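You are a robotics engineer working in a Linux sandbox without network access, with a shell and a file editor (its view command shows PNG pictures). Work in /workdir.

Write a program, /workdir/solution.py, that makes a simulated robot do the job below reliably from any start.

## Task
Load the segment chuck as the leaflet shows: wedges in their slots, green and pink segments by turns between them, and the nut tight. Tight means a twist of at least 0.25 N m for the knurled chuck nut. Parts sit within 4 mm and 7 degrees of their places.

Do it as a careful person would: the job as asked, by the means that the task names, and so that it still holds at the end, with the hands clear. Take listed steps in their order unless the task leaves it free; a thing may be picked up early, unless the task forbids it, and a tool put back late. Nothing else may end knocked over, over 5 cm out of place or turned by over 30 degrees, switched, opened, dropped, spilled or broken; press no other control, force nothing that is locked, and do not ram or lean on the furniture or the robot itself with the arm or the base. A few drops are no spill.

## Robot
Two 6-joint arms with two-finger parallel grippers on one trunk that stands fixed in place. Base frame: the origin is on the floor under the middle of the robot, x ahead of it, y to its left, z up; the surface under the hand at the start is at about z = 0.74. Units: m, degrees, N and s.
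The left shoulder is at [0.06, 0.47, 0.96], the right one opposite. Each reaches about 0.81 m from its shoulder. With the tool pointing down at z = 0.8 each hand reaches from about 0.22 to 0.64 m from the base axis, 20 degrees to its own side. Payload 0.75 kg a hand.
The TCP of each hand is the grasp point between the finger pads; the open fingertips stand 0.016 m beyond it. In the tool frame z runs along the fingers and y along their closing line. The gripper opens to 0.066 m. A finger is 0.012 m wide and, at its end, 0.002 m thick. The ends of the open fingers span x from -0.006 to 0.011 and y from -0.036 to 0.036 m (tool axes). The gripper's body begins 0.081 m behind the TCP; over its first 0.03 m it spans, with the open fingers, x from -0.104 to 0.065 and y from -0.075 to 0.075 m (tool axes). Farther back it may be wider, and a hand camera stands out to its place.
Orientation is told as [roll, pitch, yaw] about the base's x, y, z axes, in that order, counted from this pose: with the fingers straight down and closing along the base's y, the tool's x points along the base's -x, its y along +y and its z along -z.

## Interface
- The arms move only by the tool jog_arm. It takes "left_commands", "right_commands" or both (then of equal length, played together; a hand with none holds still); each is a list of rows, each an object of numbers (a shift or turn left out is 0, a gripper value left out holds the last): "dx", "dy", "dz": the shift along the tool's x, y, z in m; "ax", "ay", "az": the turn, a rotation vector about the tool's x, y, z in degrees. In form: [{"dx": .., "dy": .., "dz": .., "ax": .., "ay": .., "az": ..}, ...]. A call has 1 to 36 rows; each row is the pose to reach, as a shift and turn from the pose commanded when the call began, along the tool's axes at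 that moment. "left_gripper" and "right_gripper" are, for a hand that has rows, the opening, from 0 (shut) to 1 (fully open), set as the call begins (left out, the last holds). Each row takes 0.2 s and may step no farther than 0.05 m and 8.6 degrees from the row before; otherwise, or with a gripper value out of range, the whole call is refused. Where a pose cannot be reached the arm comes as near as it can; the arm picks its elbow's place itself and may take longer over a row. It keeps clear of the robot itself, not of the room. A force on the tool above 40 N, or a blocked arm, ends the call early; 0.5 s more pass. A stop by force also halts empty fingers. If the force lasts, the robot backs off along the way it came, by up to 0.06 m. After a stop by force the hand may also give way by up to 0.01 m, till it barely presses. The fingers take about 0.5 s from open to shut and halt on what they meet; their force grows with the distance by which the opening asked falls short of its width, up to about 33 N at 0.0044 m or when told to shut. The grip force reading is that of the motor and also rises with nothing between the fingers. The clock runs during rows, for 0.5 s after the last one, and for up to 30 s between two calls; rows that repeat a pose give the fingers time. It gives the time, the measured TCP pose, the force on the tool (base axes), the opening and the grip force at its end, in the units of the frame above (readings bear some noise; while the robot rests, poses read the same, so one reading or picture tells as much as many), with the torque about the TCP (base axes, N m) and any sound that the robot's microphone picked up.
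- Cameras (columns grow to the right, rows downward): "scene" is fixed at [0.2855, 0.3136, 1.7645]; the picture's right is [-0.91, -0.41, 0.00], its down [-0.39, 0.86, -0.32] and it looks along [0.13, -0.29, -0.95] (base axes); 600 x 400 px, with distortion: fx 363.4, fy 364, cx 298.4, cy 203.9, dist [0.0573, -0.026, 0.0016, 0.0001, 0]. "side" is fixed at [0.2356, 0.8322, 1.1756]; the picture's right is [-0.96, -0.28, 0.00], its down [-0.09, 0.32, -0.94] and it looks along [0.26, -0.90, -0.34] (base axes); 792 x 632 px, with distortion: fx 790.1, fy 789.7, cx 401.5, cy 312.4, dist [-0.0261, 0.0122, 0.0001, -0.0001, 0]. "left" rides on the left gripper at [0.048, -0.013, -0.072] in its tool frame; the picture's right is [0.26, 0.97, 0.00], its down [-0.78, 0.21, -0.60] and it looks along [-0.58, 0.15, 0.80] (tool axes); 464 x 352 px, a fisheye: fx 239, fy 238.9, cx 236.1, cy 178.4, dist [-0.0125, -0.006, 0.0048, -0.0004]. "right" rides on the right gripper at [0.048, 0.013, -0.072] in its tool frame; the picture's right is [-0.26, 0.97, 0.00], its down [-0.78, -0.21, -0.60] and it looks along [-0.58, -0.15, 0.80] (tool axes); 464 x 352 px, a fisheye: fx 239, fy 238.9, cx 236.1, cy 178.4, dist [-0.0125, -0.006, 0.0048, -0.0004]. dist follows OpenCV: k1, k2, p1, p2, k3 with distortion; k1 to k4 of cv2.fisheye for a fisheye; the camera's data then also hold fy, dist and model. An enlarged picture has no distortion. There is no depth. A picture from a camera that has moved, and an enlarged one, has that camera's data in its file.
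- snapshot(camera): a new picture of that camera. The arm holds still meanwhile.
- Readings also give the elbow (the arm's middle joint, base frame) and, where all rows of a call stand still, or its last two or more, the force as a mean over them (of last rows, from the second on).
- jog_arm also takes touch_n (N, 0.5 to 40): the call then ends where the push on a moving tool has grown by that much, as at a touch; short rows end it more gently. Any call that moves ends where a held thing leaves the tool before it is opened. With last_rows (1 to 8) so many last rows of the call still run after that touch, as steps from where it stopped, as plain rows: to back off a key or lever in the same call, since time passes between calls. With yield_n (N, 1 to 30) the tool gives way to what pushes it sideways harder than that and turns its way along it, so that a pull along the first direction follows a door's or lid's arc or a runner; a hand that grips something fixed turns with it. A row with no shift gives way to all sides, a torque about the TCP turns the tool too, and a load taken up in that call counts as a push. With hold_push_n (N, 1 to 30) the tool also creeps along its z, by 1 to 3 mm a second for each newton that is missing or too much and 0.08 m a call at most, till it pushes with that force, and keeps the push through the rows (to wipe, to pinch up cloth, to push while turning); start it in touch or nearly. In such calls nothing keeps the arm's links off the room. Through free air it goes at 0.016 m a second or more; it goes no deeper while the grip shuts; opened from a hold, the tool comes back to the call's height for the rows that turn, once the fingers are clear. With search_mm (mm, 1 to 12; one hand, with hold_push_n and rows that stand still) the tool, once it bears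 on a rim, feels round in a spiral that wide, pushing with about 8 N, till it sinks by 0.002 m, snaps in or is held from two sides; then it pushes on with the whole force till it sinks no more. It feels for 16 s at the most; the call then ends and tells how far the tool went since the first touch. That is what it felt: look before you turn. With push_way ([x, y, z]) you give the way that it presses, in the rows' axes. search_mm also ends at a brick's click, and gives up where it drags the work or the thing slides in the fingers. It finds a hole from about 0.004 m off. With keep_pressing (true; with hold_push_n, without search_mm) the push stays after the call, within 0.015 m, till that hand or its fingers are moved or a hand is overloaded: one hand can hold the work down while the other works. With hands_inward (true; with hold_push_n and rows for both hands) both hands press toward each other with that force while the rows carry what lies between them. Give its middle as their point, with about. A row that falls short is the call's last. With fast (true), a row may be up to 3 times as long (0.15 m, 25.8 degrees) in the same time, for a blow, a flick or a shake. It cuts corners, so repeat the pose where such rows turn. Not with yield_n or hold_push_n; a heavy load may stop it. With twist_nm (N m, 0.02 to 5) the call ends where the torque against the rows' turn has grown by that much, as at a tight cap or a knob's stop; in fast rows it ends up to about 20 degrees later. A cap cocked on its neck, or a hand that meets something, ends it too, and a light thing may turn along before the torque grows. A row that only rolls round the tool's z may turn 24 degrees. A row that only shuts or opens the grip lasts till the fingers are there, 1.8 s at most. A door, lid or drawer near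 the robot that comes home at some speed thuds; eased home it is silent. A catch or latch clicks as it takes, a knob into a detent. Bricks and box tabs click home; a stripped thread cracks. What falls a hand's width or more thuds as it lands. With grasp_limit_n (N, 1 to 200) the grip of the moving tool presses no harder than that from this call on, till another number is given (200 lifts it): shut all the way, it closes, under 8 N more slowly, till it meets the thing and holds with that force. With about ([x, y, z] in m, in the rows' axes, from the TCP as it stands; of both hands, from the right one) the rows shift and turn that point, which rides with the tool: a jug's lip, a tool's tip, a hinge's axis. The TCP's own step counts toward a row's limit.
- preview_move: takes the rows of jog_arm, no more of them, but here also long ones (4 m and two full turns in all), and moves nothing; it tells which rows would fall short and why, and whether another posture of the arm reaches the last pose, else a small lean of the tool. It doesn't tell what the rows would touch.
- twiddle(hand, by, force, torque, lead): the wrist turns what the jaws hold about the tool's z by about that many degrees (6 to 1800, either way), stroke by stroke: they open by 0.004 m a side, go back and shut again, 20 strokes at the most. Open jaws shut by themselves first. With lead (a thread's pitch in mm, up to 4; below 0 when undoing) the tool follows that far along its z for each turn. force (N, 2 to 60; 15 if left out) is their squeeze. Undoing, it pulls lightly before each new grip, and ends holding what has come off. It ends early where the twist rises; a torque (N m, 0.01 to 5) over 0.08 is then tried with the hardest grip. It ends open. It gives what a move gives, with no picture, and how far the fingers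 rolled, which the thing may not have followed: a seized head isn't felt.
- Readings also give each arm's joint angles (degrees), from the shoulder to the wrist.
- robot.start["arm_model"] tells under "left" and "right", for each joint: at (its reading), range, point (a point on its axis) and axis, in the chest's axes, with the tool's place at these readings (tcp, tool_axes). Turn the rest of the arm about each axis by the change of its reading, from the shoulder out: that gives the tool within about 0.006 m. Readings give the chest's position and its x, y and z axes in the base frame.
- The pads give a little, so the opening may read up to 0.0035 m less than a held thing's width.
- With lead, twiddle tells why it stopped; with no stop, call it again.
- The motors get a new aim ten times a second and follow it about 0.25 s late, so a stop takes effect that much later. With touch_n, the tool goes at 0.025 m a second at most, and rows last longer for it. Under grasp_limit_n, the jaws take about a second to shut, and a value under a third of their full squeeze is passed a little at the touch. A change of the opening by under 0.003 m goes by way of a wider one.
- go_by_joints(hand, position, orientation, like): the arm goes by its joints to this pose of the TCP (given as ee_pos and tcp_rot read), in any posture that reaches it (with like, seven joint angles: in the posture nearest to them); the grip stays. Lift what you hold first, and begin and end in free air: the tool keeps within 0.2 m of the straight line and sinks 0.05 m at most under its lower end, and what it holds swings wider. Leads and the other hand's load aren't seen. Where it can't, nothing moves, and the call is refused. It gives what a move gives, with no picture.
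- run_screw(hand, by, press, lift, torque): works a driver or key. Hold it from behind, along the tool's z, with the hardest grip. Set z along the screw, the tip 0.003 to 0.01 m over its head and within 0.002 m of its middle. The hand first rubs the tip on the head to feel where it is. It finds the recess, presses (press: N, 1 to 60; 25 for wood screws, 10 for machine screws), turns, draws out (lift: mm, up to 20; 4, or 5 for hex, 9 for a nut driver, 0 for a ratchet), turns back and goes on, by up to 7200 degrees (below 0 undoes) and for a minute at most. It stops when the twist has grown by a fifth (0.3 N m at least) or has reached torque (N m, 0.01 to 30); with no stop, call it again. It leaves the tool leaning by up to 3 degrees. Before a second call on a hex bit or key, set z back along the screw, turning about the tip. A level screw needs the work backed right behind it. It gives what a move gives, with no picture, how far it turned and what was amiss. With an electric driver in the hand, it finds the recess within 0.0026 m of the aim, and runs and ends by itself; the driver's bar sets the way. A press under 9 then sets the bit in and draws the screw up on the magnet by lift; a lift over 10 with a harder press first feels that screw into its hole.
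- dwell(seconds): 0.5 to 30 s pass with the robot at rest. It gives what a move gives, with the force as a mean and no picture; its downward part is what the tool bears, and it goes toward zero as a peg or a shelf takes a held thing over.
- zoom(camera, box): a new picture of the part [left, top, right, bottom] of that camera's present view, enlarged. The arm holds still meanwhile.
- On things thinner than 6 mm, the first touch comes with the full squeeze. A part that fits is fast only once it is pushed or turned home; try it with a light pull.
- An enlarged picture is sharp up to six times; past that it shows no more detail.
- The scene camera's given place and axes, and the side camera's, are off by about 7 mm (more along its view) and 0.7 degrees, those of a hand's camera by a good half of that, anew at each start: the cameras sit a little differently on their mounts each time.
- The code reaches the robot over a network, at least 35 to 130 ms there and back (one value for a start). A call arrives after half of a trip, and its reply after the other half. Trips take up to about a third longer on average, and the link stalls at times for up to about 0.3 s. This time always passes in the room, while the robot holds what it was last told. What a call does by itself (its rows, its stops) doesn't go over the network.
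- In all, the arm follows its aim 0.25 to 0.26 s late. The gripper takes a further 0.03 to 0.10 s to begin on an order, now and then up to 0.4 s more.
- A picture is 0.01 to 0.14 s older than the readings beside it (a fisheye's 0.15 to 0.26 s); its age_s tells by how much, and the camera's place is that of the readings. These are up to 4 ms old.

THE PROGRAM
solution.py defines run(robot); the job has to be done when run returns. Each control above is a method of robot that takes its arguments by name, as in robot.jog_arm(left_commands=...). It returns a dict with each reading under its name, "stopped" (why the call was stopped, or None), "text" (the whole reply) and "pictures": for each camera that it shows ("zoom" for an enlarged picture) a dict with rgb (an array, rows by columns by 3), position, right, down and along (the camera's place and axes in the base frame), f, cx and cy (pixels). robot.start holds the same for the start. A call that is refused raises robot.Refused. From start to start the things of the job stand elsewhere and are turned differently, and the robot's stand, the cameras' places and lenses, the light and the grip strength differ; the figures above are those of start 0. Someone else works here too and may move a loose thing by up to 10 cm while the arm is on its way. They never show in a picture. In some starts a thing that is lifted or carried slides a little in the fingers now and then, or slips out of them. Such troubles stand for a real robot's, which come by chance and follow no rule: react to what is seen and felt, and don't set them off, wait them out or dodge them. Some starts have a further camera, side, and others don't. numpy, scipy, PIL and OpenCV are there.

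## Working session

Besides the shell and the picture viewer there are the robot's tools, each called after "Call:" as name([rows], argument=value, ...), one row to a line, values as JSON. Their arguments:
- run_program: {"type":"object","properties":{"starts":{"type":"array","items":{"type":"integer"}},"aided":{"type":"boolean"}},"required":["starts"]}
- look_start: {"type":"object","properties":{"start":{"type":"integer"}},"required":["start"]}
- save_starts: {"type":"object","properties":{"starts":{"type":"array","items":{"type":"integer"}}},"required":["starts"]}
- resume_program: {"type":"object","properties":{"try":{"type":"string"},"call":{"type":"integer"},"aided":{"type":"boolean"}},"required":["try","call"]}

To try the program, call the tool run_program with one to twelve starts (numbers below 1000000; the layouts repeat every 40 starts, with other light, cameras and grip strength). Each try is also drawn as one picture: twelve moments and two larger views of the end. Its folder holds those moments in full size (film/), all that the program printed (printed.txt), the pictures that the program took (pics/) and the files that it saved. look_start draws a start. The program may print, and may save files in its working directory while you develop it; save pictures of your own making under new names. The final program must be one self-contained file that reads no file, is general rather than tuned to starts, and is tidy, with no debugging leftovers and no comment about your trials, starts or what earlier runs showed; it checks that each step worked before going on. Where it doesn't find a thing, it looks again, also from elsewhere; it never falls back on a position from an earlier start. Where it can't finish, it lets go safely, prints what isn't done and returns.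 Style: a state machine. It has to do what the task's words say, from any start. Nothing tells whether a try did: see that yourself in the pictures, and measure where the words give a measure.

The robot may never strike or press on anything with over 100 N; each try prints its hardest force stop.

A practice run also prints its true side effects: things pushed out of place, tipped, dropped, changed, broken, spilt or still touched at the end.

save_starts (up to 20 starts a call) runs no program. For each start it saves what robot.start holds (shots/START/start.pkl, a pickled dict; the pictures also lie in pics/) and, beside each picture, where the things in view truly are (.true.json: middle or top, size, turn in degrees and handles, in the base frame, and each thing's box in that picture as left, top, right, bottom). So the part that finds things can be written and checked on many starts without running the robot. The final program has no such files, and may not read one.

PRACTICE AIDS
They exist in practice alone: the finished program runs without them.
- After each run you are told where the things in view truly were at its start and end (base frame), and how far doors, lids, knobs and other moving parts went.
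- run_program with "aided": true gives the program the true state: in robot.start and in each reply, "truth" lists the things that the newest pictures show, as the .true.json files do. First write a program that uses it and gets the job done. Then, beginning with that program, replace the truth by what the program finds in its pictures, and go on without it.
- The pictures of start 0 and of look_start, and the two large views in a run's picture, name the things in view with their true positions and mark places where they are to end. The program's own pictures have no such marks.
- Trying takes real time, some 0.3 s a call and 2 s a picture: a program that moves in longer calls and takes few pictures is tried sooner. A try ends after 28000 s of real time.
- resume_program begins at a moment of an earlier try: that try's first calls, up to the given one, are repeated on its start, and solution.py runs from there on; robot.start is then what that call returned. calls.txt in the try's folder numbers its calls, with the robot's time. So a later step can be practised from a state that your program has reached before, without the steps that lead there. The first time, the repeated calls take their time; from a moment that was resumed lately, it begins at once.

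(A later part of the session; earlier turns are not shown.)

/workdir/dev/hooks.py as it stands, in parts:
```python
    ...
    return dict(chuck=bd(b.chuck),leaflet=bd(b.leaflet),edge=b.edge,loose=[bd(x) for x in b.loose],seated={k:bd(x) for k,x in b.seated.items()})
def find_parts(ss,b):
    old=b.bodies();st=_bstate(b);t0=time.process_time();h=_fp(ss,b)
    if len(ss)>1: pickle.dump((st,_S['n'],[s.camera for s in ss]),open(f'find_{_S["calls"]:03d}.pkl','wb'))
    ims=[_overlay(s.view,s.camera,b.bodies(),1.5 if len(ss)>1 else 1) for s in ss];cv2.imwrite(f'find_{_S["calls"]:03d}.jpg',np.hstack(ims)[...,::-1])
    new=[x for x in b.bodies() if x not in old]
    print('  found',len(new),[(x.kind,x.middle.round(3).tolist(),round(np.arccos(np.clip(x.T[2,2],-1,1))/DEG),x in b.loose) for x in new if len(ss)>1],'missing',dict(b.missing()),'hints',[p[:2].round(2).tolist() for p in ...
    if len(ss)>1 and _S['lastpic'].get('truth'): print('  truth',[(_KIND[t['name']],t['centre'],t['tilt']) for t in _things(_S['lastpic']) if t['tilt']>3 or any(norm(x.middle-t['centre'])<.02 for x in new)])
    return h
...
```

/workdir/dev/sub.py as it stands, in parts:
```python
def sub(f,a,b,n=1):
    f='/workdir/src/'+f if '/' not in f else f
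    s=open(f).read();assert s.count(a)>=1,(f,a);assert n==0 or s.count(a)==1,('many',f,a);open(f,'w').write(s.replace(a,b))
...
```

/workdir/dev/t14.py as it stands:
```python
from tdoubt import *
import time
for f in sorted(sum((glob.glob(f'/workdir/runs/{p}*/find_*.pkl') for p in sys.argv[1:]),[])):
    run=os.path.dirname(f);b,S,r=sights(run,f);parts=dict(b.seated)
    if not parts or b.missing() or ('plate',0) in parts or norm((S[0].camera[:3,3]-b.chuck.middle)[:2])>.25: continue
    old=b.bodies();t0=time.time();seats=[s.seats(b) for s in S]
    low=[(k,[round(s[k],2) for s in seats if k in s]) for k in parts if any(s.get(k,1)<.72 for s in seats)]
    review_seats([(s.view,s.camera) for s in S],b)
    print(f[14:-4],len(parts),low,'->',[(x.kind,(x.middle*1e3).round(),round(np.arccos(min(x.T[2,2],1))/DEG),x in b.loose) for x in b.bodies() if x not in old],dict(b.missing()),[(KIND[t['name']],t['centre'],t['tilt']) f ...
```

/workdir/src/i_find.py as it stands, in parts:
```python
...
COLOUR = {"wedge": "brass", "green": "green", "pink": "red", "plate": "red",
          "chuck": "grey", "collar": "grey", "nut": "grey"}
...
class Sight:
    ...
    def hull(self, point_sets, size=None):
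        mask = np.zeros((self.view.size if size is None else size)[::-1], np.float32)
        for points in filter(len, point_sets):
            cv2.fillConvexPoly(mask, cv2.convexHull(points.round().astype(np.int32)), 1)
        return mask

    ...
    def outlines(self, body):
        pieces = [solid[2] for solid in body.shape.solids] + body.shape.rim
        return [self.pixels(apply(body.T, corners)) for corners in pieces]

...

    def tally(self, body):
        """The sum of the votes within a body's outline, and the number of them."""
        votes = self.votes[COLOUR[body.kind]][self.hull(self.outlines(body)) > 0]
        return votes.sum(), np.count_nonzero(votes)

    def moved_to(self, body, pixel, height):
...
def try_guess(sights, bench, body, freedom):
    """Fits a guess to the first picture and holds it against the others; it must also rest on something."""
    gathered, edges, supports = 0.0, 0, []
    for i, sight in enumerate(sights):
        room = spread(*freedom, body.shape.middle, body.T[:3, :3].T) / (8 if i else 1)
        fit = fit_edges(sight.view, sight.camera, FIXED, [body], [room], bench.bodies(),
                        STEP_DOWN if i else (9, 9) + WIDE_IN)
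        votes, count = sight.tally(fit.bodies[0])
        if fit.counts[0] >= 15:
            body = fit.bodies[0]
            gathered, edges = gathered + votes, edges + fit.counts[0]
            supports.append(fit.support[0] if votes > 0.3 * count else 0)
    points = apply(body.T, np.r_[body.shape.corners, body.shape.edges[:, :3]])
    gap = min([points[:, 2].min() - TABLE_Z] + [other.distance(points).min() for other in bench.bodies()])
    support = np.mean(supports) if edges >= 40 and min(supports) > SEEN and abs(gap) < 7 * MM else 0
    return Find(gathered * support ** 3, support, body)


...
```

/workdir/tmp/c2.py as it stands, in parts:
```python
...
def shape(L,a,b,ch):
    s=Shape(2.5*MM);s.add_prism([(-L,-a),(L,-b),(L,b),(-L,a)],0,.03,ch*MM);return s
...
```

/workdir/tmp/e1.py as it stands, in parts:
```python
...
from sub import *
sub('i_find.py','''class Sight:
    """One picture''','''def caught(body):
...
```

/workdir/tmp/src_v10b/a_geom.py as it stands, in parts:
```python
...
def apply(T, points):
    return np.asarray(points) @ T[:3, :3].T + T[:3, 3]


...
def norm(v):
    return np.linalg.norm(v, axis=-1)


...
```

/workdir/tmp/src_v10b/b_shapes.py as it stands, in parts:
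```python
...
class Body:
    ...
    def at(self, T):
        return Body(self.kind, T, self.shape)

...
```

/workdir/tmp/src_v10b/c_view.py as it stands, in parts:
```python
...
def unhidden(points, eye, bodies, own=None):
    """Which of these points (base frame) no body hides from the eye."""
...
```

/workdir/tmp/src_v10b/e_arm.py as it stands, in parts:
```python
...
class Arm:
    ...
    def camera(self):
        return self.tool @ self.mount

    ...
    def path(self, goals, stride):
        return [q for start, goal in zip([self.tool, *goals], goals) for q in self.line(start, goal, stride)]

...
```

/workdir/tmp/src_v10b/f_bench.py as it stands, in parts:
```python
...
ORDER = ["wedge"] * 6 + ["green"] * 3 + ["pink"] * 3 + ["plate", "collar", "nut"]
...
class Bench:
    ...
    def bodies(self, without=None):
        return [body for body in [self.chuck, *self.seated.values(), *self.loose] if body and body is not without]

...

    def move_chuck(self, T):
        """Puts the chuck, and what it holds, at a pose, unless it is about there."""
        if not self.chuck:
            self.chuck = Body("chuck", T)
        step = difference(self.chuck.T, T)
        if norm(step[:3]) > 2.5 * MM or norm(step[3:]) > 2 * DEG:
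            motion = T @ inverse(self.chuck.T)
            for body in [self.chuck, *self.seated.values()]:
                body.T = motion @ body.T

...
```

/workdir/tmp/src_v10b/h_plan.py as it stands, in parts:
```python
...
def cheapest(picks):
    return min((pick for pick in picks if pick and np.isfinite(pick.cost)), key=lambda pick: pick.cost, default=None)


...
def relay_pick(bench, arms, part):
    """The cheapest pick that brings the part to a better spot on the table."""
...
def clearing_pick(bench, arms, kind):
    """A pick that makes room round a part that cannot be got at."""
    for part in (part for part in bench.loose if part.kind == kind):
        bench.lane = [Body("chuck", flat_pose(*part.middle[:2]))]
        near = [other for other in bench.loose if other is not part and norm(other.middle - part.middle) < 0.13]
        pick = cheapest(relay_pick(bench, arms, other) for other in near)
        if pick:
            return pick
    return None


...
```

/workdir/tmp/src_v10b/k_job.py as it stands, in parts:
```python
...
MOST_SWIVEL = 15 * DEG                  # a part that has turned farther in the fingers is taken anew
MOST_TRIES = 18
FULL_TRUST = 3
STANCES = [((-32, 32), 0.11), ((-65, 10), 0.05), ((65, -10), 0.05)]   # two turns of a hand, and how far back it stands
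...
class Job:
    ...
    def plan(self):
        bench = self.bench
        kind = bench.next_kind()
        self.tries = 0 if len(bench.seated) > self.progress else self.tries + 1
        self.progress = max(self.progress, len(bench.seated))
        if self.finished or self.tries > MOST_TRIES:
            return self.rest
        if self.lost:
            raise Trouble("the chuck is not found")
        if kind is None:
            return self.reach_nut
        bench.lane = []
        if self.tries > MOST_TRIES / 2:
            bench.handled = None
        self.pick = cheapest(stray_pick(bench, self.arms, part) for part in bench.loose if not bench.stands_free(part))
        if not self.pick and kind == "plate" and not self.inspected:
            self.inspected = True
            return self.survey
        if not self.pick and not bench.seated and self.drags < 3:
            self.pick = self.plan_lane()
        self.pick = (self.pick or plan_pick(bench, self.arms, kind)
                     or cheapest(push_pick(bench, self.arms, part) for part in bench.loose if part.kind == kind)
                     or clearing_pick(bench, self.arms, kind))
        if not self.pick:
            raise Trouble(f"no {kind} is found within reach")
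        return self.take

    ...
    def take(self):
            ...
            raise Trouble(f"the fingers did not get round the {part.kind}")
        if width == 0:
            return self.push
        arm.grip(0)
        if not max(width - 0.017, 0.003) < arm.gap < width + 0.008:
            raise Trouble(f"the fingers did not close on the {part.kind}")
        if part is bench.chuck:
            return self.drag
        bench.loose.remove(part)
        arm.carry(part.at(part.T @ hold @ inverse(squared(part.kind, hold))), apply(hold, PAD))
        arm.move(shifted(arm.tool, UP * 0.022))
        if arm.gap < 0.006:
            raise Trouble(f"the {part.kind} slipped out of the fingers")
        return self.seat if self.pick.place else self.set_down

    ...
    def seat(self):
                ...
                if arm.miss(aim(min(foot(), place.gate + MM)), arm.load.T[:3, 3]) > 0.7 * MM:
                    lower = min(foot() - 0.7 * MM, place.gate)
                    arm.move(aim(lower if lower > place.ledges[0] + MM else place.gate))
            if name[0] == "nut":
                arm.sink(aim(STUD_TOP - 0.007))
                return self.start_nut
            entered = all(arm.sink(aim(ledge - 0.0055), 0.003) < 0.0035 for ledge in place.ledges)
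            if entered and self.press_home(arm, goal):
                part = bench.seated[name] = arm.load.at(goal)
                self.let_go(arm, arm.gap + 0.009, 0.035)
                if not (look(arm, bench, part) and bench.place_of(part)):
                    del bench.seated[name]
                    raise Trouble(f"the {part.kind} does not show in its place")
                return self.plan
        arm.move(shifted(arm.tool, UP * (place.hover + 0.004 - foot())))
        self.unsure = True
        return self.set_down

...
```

View /workdir/tmp/m.png

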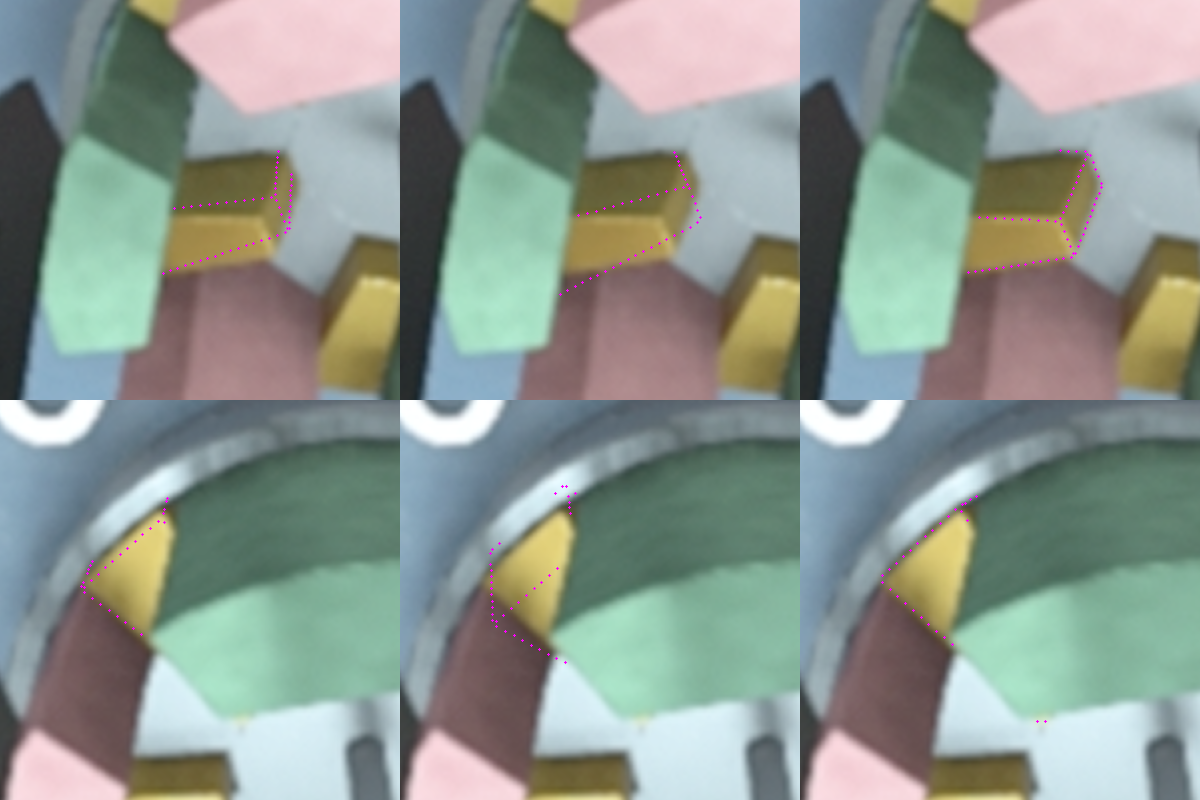

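```bash
cd /workdir && sed -n 62,96p src/c_view.py && cat > tmp/e2.py <<'EOF'
import sys;sys.path.insert(0,'dev')
from sub import *
sub('i_find.py','''    def tally(self, body):
        """The sum of the votes within a body's outline, and the number of them."""
        votes = self.votes[COLOUR[body.kind]][self.hull(self.outlines(body)) > 0]
        return votes.sum(), np.count_nonzero(votes)
''','''    def tally(self, body, others):
        """The sum of the votes within a body's outline, and the least that will do, as far as others hide it."""
        votes = self.votes[COLOUR[body.kind]][self.hull(self.outlines(body)) > 0]
        points = apply(body.T, body.shape.edges[:, :3])
        bare = unhidden(points, self.camera[:3, 3], [other for other in others if other.kind != "chuck"], body).mean()
        return votes.sum(), np.count_nonzero(votes) * max(0.5 * bare - 0.2, 0.03)
''')
sub('i_find.py','votes, count = sight.tally(fit.bodies[0])','votes, least = sight.tally(fit.bodies[0], bench.bodies())')
sub('i_find.py','if votes > 0.3 * count else 0','if votes > least else 0')
EOF
python3 tmp/e2.py; cd dev; python3 t14.py 035_start336 | cut -c1-250
```

```text
        slope = norm(profile[:, 2:] - profile[:, :-2])
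        before, here, after = slope[:, :-2], slope[:, 1:-1], slope[:, 2:]
        strength = np.where((here > before) & (here >= after), here, 0)
        place = offsets[2:-2] + 0.25 * (before - after) / np.minimum(before - 2 * here + after, -1e-6)
        best = np.argsort(-strength, 1)[:, :4]
        strength = np.take_along_axis(strength, best, 1)
        return np.where(strength > 0, np.take_along_axis(place, best, 1), 0), strength


def sample(image, pixels, method=cv2.INTER_LINEAR):
    """Values of an image at a grid (rows, columns, 2) of pixels."""
    return cv2.remap(image, pixels.astype(np.float32), None, method, borderMode=cv2.BORDER_REPLICATE)


def unhidden(points, eye, bodies, own=None):
    """Which of these points (base frame) no body hides from the eye."""
    free = np.ones(len(points), bool)
    sight = unit(points - eye)
    for other in bodies:
        test = free & (norm(np.cross(sight, other.middle - eye)) < other.shape.radius + 2 * MM)
        if test.any():
            back = inverse(other.T)
            margin = -0.3 * MM if other is own else 1.2 * MM if other.kind == "finger" else 0.2 * MM
            free[test] = ~other.shape.hides(apply(back, points[test]), apply(back, eye), margin)
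    return free


def visible_edges(view, camera, body, bodies):
    points, along, out = body.shape.facing_edges(apply(inverse(body.T), camera[:3, 3]))
    keep = view.shows(view.project(apply(inverse(camera) @ body.T, points)))
    others = [b for b in bodies if b is not body and not (b.kind == body.kind == "finger")]
    others += [b.at(camera @ b.T) for b in view.riders]
    keep[keep] = unhidden(apply(body.T, points[keep]), camera[:3, 3], [body] + others, body)
    return points[keep], along[keep], out[keep]

035_start336/find_463 12 [(('slot', 5), [np.float64(0.4), np.float64(0.8)])] -> [('wedge', array([386., -63., 778.]), 13, True)] {} [('wedge', [0.379, -0.081, 0.777], 14)] 2.5s
035_start336/find_546 12 [(('slot', 5), [np.float64(0.4), np.float64(0.81)])] -> [('wedge', array([385., -64., 780.]), 13, True)] {} [('wedge', [0.379, -0.081, 0.777], 14)] 2.5s
035_start336/find_636 12 [(('slot', 5), [np.float64(0.4), np.float64(0.84)])] -> [('wedge', array([386., -63., 777.]), 13, True)] {} [('wedge', [0.379, -0.081, 0.777], 14)] 2.5s
035_start336/find_717 12 [(('slot', 5), [np.float64(0.36), np.float64(0.82)])] -> [('wedge', array([386., -64., 779.]), 13, True)] {} [('wedge', [0.379, -0.081, 0.777], 14)] 2.5s
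035_start336/find_798 12 [(('slot', 5), [np.float64(0.4), np.float64(0.8)])] -> [('wedge', array([386., -63., 777.]), 12, True)] {} [('wedge', [0.379, -0.081, 0.777], 14)] 2.5s
035_start336/find_881 12 [(('slot', 5), [np.float64(0.4), np.float64(0.8)])] -> [('wedge', array([386., -63., 777.]), 13, True)] {} [('wedge', [0.379, -0.081, 0.777], 14)] 2.3s
```

```bash
cd /workdir && cat > tmp/e3.py <<'EOF'
import sys;sys.path.insert(0,'dev')
from sub import *
sub('k_job.py','''        if not self.pick and kind == "plate" and not self.inspected:
            self.inspected = True
''','''        if not self.pick and len(bench.seated) in CHECKPOINTS and not self.inspected:
            self.inspected = self.unsure = True
''')
sub('k_job.py','''MOST_TRIES = 18
''','''CHECKPOINTS = ORDER.index("green"), ORDER.index("plate")   # with so many parts in, all seats are looked over
MOST_TRIES = 18
''')
sub('k_job.py','''                part = bench.seated[name] = arm.load.at(goal)
''','''                part = bench.seated[name] = arm.load.at(goal)
                self.inspected = False
''')
sub('k_job.py','''        bench.loose.remove(part)
''','''        bench.remove(part)
''')
sub('f_bench.py','''    def move_chuck(self, T):''','''    def remove(self, part):
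        self.loose = [body for body in self.loose if body is not part]
        self.seated = {place: body for place, body in self.seated.items() if body is not part}

    def move_chuck(self, T):''')
sub('h_plan.py','''    """A pick that makes room round a part that cannot be got at."""''','''    """A pick that makes room round a part that cannot be got at, if need be by taking out a segment beside it."""''')
sub('h_plan.py','''        pick = cheapest(relay_pick(bench, arms, other) for other in near)
''','''        near += [other for (name, _), other in bench.seated.items()
                 if name == "pocket" and norm(other.middle - part.middle) < 0.06]
        pick = cheapest(relay_pick(bench, arms, other) for other in near)
''')
EOF
python3 tmp/e3.py; awk 'length>120' src/*.py; cat dev/r1.py dev/build.py; ls runs/035_start336/states | sort -n | awk -F_ '$1>185 && $1<470' | tr '\n' ' '; grep -n "^192\|^448\|^ *192 \|^ *448 " runs/035_start336/calls.txt | cut -c1-100
```

```text
RESUME={437.1: '/workdir/runs/033_start328/states/286_recover.pkl', 462.2: '/workdir/runs/033_start330/states/281_recover.pkl', 554.1: '/workdir/runs/033_start335/states/351_recover.pkl'}
SPAN=170
import sys,glob
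src=''.join(open(f).read() for f in sorted(glob.glob('/workdir/src/[a-y]_*.py')))
if 'final' not in sys.argv:
    for n in sys.argv[1:]: src+='\n'+open(f'/workdir/dev/{n}.py').read()
    src+=open('/workdir/dev/hooks.py').read()
open('/workdir/solution.py','w').write(src);compile(src,'s','exec');print(len(src.split('\n')),'lines')
192_plan.pkl 201_seat.pkl 218_plan.pkl 226_seat.pkl 242_plan.pkl 251_seat.pkl 264_plan.pkl 273_seat.pkl 285_plan.pkl 293_seat.pkl 306_plan.pkl 315_set_down.pkl 325_plan.pkl 335_seat.pkl 350_plan.pkl 350_survey.pkl 360_plan.pkl 365_recover.pkl 369_survey.pkl 380_plan.pkl 389_seat.pkl 438_set_down.pkl 448_survey.pkl 463_plan.pkl 192:192 296.0 s snapshot
448:448 690.7 s snapshot
```

```bash
cd /workdir && cat > dev/r1.py <<'EOF'
RESUME={296.0: '/workdir/runs/035_start336/states/192_plan.pkl', 690.7: '/workdir/runs/035_start336/states/448_survey.pkl'}
SPAN=170
EOF
python3 dev/build.py r1
```

```text
2444 lines
```

Call:
resume_program(try="035_start336", call=192, aided=true)

```text
start 336: the program ran to its end; ended at 468 s after 111 calls; force stops 0; side effects: sc wedge4 is still touched; picture: runs/036_start336/film.png
truly, at the start (base frame, m): chuck body middle [0.398, 0.029, 0.787], turned 177.0 degrees; brass wedge middle [0.553, -0.148, 0.755], turned -5.0 degrees; coarse grinding segment middle [0.549, 0.212, 0.782], turned 180.0 degrees; brass wedge middle [0.538, -0.198, 0.755], turned -169.0 degrees; fine grinding segment middle [0.47, 0.204, 0.782], turned 175.0 degrees; brass wedge middle [0.635, -0.288, 0.755], turned -180.0 degrees; coarse grinding segment middle [0.592, 0.36, 0.782], turned -128.0 degrees; brass wedge middle [0.478, -0.134, 0.755], turned 9.0 degrees; fine grinding segment middle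 [0.494, 0.3, 0.782], turned 160.0 degrees; brass wedge middle [0.552, -0.087, 0.755], turned -97.0 degrees; coarse grinding segment middle [0.542, 0.48, 0.782], turned -148.0 degrees; brass wedge middle [0.449, -0.222, 0.755], turned 88.0 degrees; fine grinding segment middle [0.529, 0.383, 0.782], turned 178.0 degrees; clamp plate middle [0.37, 0.408, 0.753], turned -150.0 degrees; thrust collar middle [0.404, -0.14, 0.744], turned 64.0 degrees; knurled chuck nut middle [0.438, -0.312, 0.749], turned 113.0 degrees
truly, at the end (base frame, m): chuck body middle [0.351, -0.023, 0.787], turned 176.0 degrees; brass wedge middle [0.323, 0.034, 0.771], turned 116.0 degrees; coarse grinding segment middle [0.549, 0.212, 0.782], turned 180.0 degrees; brass wedge middle [0.288, -0.018, 0.771], turned 176.0 degrees; fine grinding segment middle [0.47, 0.204, 0.782], turned 175.0 degrees; brass wedge middle [0.315, -0.076, 0.771], turned -124.0 degrees; coarse grinding segment middle [0.592, 0.36, 0.782], turned -128.0 degrees; brass wedge middle [0.415, -0.028, 0.771], turned -5.0 degrees; fine grinding segment middle [0.494, 0.3, 0.782], turned 160.0 degrees; brass wedge middle [0.376, -0.084, 0.792], turned -65.0 degrees; coarse grinding segment middle [0.542, 0.48, 0.782], turned -148.0 degrees; brass wedge middle [0.387, 0.03, 0.771], turned 56.0 degrees; fine grinding segment middle [0.529, 0.383, 0.782], turned 178.0 degrees; clamp plate middle [0.37, 0.408, 0.753], turned -150.0 degrees; thrust collar middle [0.404, -0.14, 0.744], turned 64.0 degrees; knurled chuck nut middle [0.438, -0.312, 0.749], turned 113.0 degrees
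arguments but 3 were given.
EXC Traceback (most recent call last):
Trouble: find_parts() takes 2 positional arguments but 3 were given.
EXC Traceback (most recent call last):
Trouble: find_parts() takes 2 positional arguments but 3 were given.
EXC Traceback (most recent call last):
Trouble: find_parts() takes 2 positional arguments but 3 were given.
TIME LIMIT
Not done: 1 wedge not in place, 3 green not in place, 3 pink not in place, 1 plate not in place, 1 collar not in place, 1 nut not in place, nut not tight
END ---gp- [1. 1.] BAD green:239mm/154 pink:189mm/89 green:386mm/146 pink:282mm/74
```

```bash
cd /workdir && sed -i 's/^def find_parts(ss,b):/def find_parts(ss,b,*x):/; s/h=_fp(ss,b)$/h=_fp(ss,b,*x)/' dev/hooks.py && grep -n "_fp" dev/hooks.py | cut -c1-140; grep -n "CHECKPOINTS\|def caught\|def remove" src/*.py; grep -v "^    mv\|truth in\|^ *File\|^  *\^" runs/036_start336/out.txt | cut -c1-170 | head -16; python3 dev/build.py r1
```

```text
91:_tv=top_view;_fp=find_parts;_tg=try_guess
98:    old=b.bodies();st=_bstate(b);t0=time.process_time();h=_fp(ss,b,*x)
src/f_bench.py:77:    def remove(self, part):
src/i_find.py:47:def caught(body):
src/k_job.py:9:CHECKPOINTS = ORDER.index("green"), ORDER.index("plate")   # with so many parts in, all seats are looked over
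src/k_job.py:182:        if not self.pick and len(bench.seated) in CHECKPOINTS and not self.inspected:
  seated ('slot', 5) [ 1.6 -0.7  0.7  0.3  0.4  0.5]
== plan t=0 c192 
== survey t=0 c192 
  found 9 [] missing {} hints [] unsure True lost False chuck [0.357, -0.005] edge 0.252 1.4s
== search t=302.0 c202 
  look 1 c204 r  cam [-0.1  0.8 -0.4  0.3 -0.2  0. ] ch0.75/586 we0.91/90 we0.86/99 we0.86/92 we0.85/92 we0.82/49 we0.47/99 0.3s
  look 2 c206 r  cam [ 1.   0.3 -0.3  0.2 -0.2 -0. ] ch0.74/560 we0.91/54 we0.94/87 we0.82/96 we0.86/92 we0.89/92 we0.54/87 co0.90/128 0.3s
  found 0 [] missing {} hints [] unsure True lost False chuck [0.357, -0.005] edge 0.252 0.1s
  truth [('wedge', [0.378, -0.08, 0.777], 15)]
EXC Traceback (most recent call last):
     try: n=st()
            ~~^^
     return f(s)
     review_seats(shots, bench)
     ~~~~~~~~~~~~^^^^^^^^^^^^^^
     find_parts([Sight(*shot) for shot in shots], bench, max(FOUND, np.mean(supports) + 0.08))
2444 lines
```

Call:
resume_program(try="035_start336", call=192, aided=true)

```text
start 336: the program ran to its end; ended at 475 s after 117 calls; force stops 0; side effects: none; picture: runs/037_start336/film.png
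truly, at the start (base frame, m): chuck body middle [0.398, 0.029, 0.787], turned 177.0 degrees; brass wedge middle [0.553, -0.148, 0.755], turned -5.0 degrees; coarse grinding segment middle [0.549, 0.212, 0.782], turned 180.0 degrees; brass wedge middle [0.538, -0.198, 0.755], turned -169.0 degrees; fine grinding segment middle [0.47, 0.204, 0.782], turned 175.0 degrees; brass wedge middle [0.635, -0.288, 0.755], turned -180.0 degrees; coarse grinding segment middle [0.592, 0.36, 0.782], turned -128.0 degrees; brass wedge middle [0.478, -0.134, 0.755], turned 9.0 degrees; fine grinding segment middle [0.494, 0.3, 0.782], turned 160.0 degrees; brass wedge middle [0.552, -0.087, 0.755], turned -97.0 degrees; coarse grinding segment middle [0.542, 0.48, 0.782], turned -148.0 degrees; brass wedge middle [0.449, -0.222, 0.755], turned 88.0 degrees; fine grinding segment middle [0.529, 0.383, 0.782], turned 178.0 degrees; clamp plate middle [0.37, 0.408, 0.753], turned -150.0 degrees; thrust collar middle [0.404, -0.14, 0.744], turned 64.0 degrees; knurled chuck nut middle [0.438, -0.312, 0.749], turned 113.0 degrees
truly, at the end (base frame, m): chuck body middle [0.351, -0.023, 0.787], turned 176.0 degrees; brass wedge middle [0.323, 0.034, 0.771], turned 116.0 degrees; coarse grinding segment middle [0.549, 0.212, 0.782], turned 180.0 degrees; brass wedge middle [0.288, -0.018, 0.771], turned 176.0 degrees; fine grinding segment middle [0.47, 0.204, 0.782], turned 175.0 degrees; brass wedge middle [0.315, -0.076, 0.771], turned -124.0 degrees; coarse grinding segment middle [0.287, 0.021, 0.798], turned 146.0 degrees; brass wedge middle [0.415, -0.028, 0.771], turned -5.0 degrees; fine grinding segment middle [0.494, 0.3, 0.782], turned 160.0 degrees; brass wedge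 middle [0.379, -0.081, 0.771], turned -65.0 degrees; coarse grinding segment middle [0.421, 0.009, 0.798], turned 26.0 degrees; brass wedge middle [0.386, 0.03, 0.771], turned 56.0 degrees; fine grinding segment middle [0.529, 0.383, 0.782], turned 178.0 degrees; clamp plate middle [0.37, 0.408, 0.753], turned -150.0 degrees; thrust collar middle [0.404, -0.14, 0.744], turned 64.0 degrees; knurled chuck nut middle [0.438, -0.312, 0.749], turned 113.0 degrees
TIME LIMIT
Not done: 1 green not in place, 3 pink not in place, 1 plate not in place, 1 collar not in place, 1 nut not in place, nut not tight
END ---gpg [2. 1.] BAD green:239mm/154 pink:189mm/89 pink:282mm/74 pink:372mm/92
```

```bash
cd /workdir && grep -v "^    mv\|truth in\|^  look\|== search" runs/037_start336/out.txt | cut -c1-190 | head -30; sed -i 's/^SPAN=.*/SPAN=620/' dev/r1.py; python3 dev/build.py r1
```

```text
  seated ('slot', 5) [ 1.6 -0.7  0.7  0.3  0.4  0.5]
== plan t=0 c192 
== survey t=0 c192 
  found 9 [] missing {} hints [] unsure True lost False chuck [0.357, -0.005] edge 0.252 1.4s
  found 0 [] missing {} hints [] unsure True lost False chuck [0.357, -0.005] edge 0.252 0.1s
  truth [('wedge', [0.378, -0.08, 0.777], 15)]
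  found 1 [('wedge', [0.385, -0.062, 0.777], 13, True)] missing {} hints [] unsure False lost False chuck [0.357, -0.005] edge 0.252 2.1s
  truth [('wedge', [0.378, -0.08, 0.777], 15)]
  seated ('slot', 2) [-0.  -0.4 -0.3  0.   0.1 -0.1]
== plan t=314.4 c206 
== take t=314.4 c206 ('right', 'wedge', array([ 0.38, -0.06]), None, 'lean', 5, 'w', np.float64(0.022), 'cost', np.float64(13.5))
== set_down t=336.0 c214 
  seated ('slot', 2) [-0.  -0.4 -0.3  0.   0.1 -0.1]
== plan t=349.1 c223 
== take t=349.1 c223 ('right', 'wedge', array([ 0.36, -0.21]), ('slot', 5), 'lean', 0, 'w', np.float64(0.022), 'cost', np.float64(2.2))
== seat t=360.1 c231 
  home True [-0.3  0.9  0.9  0.1  0.1 -0.3]
  seated ('slot', 5) [ 0.   0.3 -0.2  0.4  0.2 -0.2]
== plan t=377.0 c245 
== survey t=377.0 c245 
  found 9 [] missing {} hints [] unsure True lost False chuck [0.357, -0.005] edge 0.252 1.2s
  found 0 [] missing {} hints [] unsure True lost False chuck [0.357, -0.005] edge 0.252 0.1s
  truth []
  seated ('slot', 5) [-0.2  0.8 -0.1  0.4  0.2 -0.1]
== plan t=395.1 c259 
== take t=395.1 c259 ('left', 'green', array([0.6 , 0.38]), ('pocket', 2), 'lean', 8, 'w', np.float64(0.026), 'cost', np.float64(1.8))
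== seat t=416.7 c270 
  home True [-0.9  0.2  2.3  0.1  0.1  0. ]
  seated ('pocket', 2) [-0.   0.5  1.3  0.2 -0.  -0.2]
== plan t=437.9 c285 
2444 lines
```

Call:
resume_program(try="035_start336", call=448, aided=true)

```text
start 336: the program ran to its end; ended at 1284 s after 354 calls; force stops 1, the hardest at 40 N; side effects: none; picture: runs/038_start336/film.png
truly, at the start (base frame, m): chuck body middle [0.398, 0.029, 0.787], turned 177.0 degrees; brass wedge middle [0.553, -0.148, 0.755], turned -5.0 degrees; coarse grinding segment middle [0.549, 0.212, 0.782], turned 180.0 degrees; brass wedge middle [0.538, -0.198, 0.755], turned -169.0 degrees; fine grinding segment middle [0.47, 0.204, 0.782], turned 175.0 degrees; brass wedge middle [0.635, -0.288, 0.755], turned -180.0 degrees; coarse grinding segment middle [0.592, 0.36, 0.782], turned -128.0 degrees; brass wedge middle [0.478, -0.134, 0.755], turned 9.0 degrees; fine grinding segment middle [0.494, 0.3, 0.782], turned 160.0 degrees; brass wedge middle [0.552, -0.087, 0.755], turned -97.0 degrees; coarse grinding segment middle [0.542, 0.48, 0.782], turned -148.0 degrees; brass wedge middle [0.449, -0.222, 0.755], turned 88.0 degrees; fine grinding segment middle [0.529, 0.383, 0.782], turned 178.0 degrees; clamp plate middle [0.37, 0.408, 0.753], turned -150.0 degrees; thrust collar middle [0.404, -0.14, 0.744], turned 64.0 degrees; knurled chuck nut middle [0.438, -0.312, 0.749], turned 113.0 degrees
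truly, at the end (base frame, m): chuck body middle [0.351, -0.023, 0.787], turned 176.0 degrees; brass wedge middle [0.323, 0.035, 0.771], turned 116.0 degrees; coarse grinding segment middle [0.346, -0.101, 0.798], turned -94.0 degrees; brass wedge middle [0.288, -0.019, 0.771], turned 176.0 degrees; fine grinding segment middle [0.282, -0.058, 0.798], turned -155.0 degrees; brass wedge middle [0.315, -0.076, 0.771], turned -124.0 degrees; coarse grinding segment middle [0.287, 0.019, 0.798], turned 146.0 degrees; brass wedge middle [0.415, -0.028, 0.771], turned -4.0 degrees; fine grinding segment middle [0.358, 0.053, 0.798], turned 85.0 degrees; brass wedge middle [0.379, -0.081, 0.771], turned -64.0 degrees; coarse grinding segment middle [0.421, 0.01, 0.798], turned 26.0 degrees; brass wedge middle [0.388, 0.029, 0.771], turned 56.0 degrees; fine grinding segment middle [0.416, -0.066, 0.798], turned -34.0 degrees; clamp plate middle [0.351, -0.024, 0.799], turned -99.0 degrees; thrust collar middle [0.351, -0.024, 0.816], turned 30.0 degrees; knurled chuck nut middle [0.351, -0.024, 0.83], turned -44.0 degrees
Trouble: the right arm stopped in row 1 (right hand): the force on the tool passed its limit at 40 N (the readings are from after the stop); the commanded pose is now the measured one.
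Done: the nut is tight at 0.42 N m.
END pgpgpg [2.1 1. ] ok
```

```bash
cd /workdir; grep -n "== take\|Trouble\|!!\|home False" runs/038_start336/out.txt | cut -c1-170; n=$(grep -n '!!' runs/038_start336/out.txt | head -1 | cut -d: -f1); sed -n "$((n-14)),$((n+8))p" runs/038_start336/out.txt | cut -c1-200
```

```text
17:== take t=711.1 c463 ('right', 'green', array([ 0.35, -0.08]), None, 'lean', 0, 'w', np.float64(0.026), 'cost', np.float64(10.6))
35:== take t=754.3 c479 ('right', 'collar', array([ 0.41, -0.12]), None, 'lean', 0, 'w', np.float64(0.03), 'cost', np.float64(10.9))
50:  !! call 495 stopped in row 1 (right hand): the force on the tool passed its limit at 40 N (the readings are from after the stop); the commanded pose is now the measu
51:Trouble: the right arm stopped in row 1 (right hand): the force on the tool passed its limit at 40 N (the readings are from after the stop); the commanded pose is now 
68:== take t=816.8 c514 ('right', 'pink', array([ 0.42, -0.05]), None, 'lean', 9, 'w', np.float64(0.026), 'cost', np.float64(11.4))
90:== take t=852.3 c533 ('right', 'wedge', array([ 0.38, -0.06]), None, 'lean', 3, 'w', np.float64(0.022), 'cost', np.float64(13.7))
114:== take t=890.0 c554 ('right', 'wedge', array([ 0.45, -0.18]), ('slot', 5), 'lean', 0, 'w', np.float64(0.022), 'cost', np.float64(2.4))
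139:== take t=923.8 c576 ('right', 'green', array([ 0.36, -0.24]), ('pocket', 4), 'lean', 1, 'w', np.float64(0.026), 'cost', np.float64(1.1))
164:== take t=958.2 c598 ('right', 'pink', array([ 0.51, -0.42]), ('pocket', 5), 'lean', 8, 'w', np.float64(0.026), 'cost', np.float64(1.8))
207:== take t=1008.6 c637 ('left', 'plate', array([0.39, 0.27]), ('plate', 0), 'lean', 7, 'w', np.float64(0.038), 'cost', np.float64(2.8))
244:== take t=1060.3 c671 ('right', 'collar', array([ 0.39, -0.39]), ('collar', 0), 'lean', 16, 'w', np.float64(0.03), 'cost', np.float64(3.4))
298:== take t=1126.9 c721 ('right', 'nut', array([ 0.45, -0.29]), ('nut', 0), 'lean', 0, 'w', np.float64(0.0424), 'cost', np.float64(2.7))
347:  !! call 777 stopped in row 14 (right hand): the torque grew by the amount asked; the commanded pose is now the measured one []
    mv c480 4r to [ 360.6 -241.6  134.9] err [ 0.6 -0.5  0.4] dq [ 0.  -2.3 -1.3 -0.   3.6  0. ] eq [-0.04 -0.1   0.06 -0.18 -0.13 -0.  ] F [-0.4, -0.3, -2.1] g 41.5
    mv c482 34r to [ 409.7 -120.2  134.1] err [-0.  -1.8 -0.5] dq [   8.7   20.5  -33.     0.2   14.4 -192.5] eq [-0.02 -0.07  0.24 -0.34  0.01  0.18] F [-4.0, -2.6, -0.7] g 47.8
  look 8 c483 r  cam [ 1.1  0.2 -0.   0.2 -0.4  0.3] ch0.87/238 we0.80/40 we0.87/59 we0.83/37 gr0.82/72 gr0.91/65 pi0.94/107 pi0.83/87 co0.87/125 we0.84/64 0.4s
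    mv c484 8r to [ 411.6 -116.3   38.9] err [2.  2.6 1.9] dq [ -0.1   9.1   4.2   0.6 -13.7  -1.3] eq [ 0.1   0.09 -0.63 -0.13  0.16  0.22] F [1.2, -0.2, 2.1] g 47.8
  look 9 c485 r  cam [ 0.2 -0.7 -0.2  0.1 -0.  -0.1] ch0.82/136 we0.79/32 pi0.67/34 co0.81/124 we0.81/67 0.3s
    mv c486 2r to [ 408.1 -118.4   35.9] err [-1.6  0.4 -1.1] dq [-0.1 -0.   0.4  0.3  0.  -0.2] eq [ 0.11 -0.01  0.28  0.18 -0.25 -0.14] F [1.7, 2.2, -0.7] g 47.8
    mv c487 5r to [ 408.6 -118.3   18.4] err [-1.1  0.4  0.6] dq [-0.1  2.2 -0.2 -0.2 -2.1  0.1] eq [ 0.08 -0.07  0.01  0.13  0.21 -0.26] F [-3.7, -2.0, 1.5] g 47.8
    mv c489 6r to [ 408.9 -118.2   36.7] err [-1.  -0.7 -3.5] dq [ 0.  -2.5 -0.1 -0.   2.6  0. ] eq [-0.01  0.48 -0.14  0.07  0.16 -0.01] F [-0.6, -0.3, -3.6] g 28.0 foot 18.6
== set_down t=781.4 c489 
    mv c490 19r to [ 387.  -383.2  130. ] err [-1.1  2.6  1.9] dq [-32.1 -32.9  35.2  -0.2  -2.5 -39.7] eq [ 0.18 -0.6   0.41  0.61 -0.33 -0.31] F [3.5, 0.4, -1.8] g 28.0 foot 111.8
  look 10 c491 r load 0.87 [-0.   0.7  0.7 -0.  -0.2  0. ] cam [ 0.1  0.1  0.2  0.2 -0.  -0. ] nu0.91/63 gr0.92/152 0.1s
    mv c492 11r to [ 389.2 -386.1   28.8] err [ 1.2  0.9 -0.7] dq [ -0.4  14.7   3.4  -0.3 -17.5  -0.1] eq [-0.14  0.28 -0.3   0.76  0.02 -1.14] F [0.5, -0.3, 1.9] g 28.0 foot 11.3
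  look 11 c493 r load 0.71 [-0.  -0.1 -0.   0.1 -0.1  0. ] cam [ 0.  -0.1 -0.6 -0.1  0.1  0. ] gr0.80/60 0.3s
    mv c494 5r to [ 388.7 -386.1   18.1] err [0.7 0.8 4.6] dq [ 0.3  2.5  0.3 -1.1 -2.8  1.7] eq [ 0.08 -0.67 -0.22  0.08  0.96  0.16] F [-1.8, -0.6, 13.6] g 28.0 foot 0.6
  !! call 495 stopped in row 1 (right hand): the force on the tool passed its limit at 40 N (the readings are from after the stop); the commanded pose is now the measured one []
Trouble: the right arm stopped in row 1 (right hand): the force on the tool passed its limit at 40 N (the readings are from after the stop); the commanded pose is now the measured one.
== recover t=791.9 c495 
    mv c499 7r to [ 387.2 -387.3   45.5] err [ 0.5  0.2 -2.6] dq [-0.  -4.9 -0.2 -0.   5.2  0. ] eq [-0.02  0.58 -0.27  0.09 -0.05 -0.15] F [-0.8, 0.5, -2.1] g 35.3
== survey t=796.7 c499 
    mv c501 36r to [ 224.5 -638.7  240.3] err [-5.5  1.7 -9.6] dq [-57.9 -37.2  -0.6  -0.4  37.  107.5] eq [-0.37  0.52  1.46 -0.39 -0.56  0.29] F [-1.8, 1.5, -1.0] g 35.3
  found 4 [] missing {'wedge': 1} hints [[0.39, -0.07]] unsure False lost False chuck [0.357, -0.005] edge 0.252 0.7s
== search t=805.1 c510 
    mv c511 19r to [ 290.3 -104.   182. ] err [ 4.8  0.2 12. ] dq [103.9  33.3 -25.9   0.4  -8.8  39.6] eq [-0.04 -1.33 -0.47 -1.11  0.23  0.76] F [-1.7, -4.1, -0.2] g 66.0
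```

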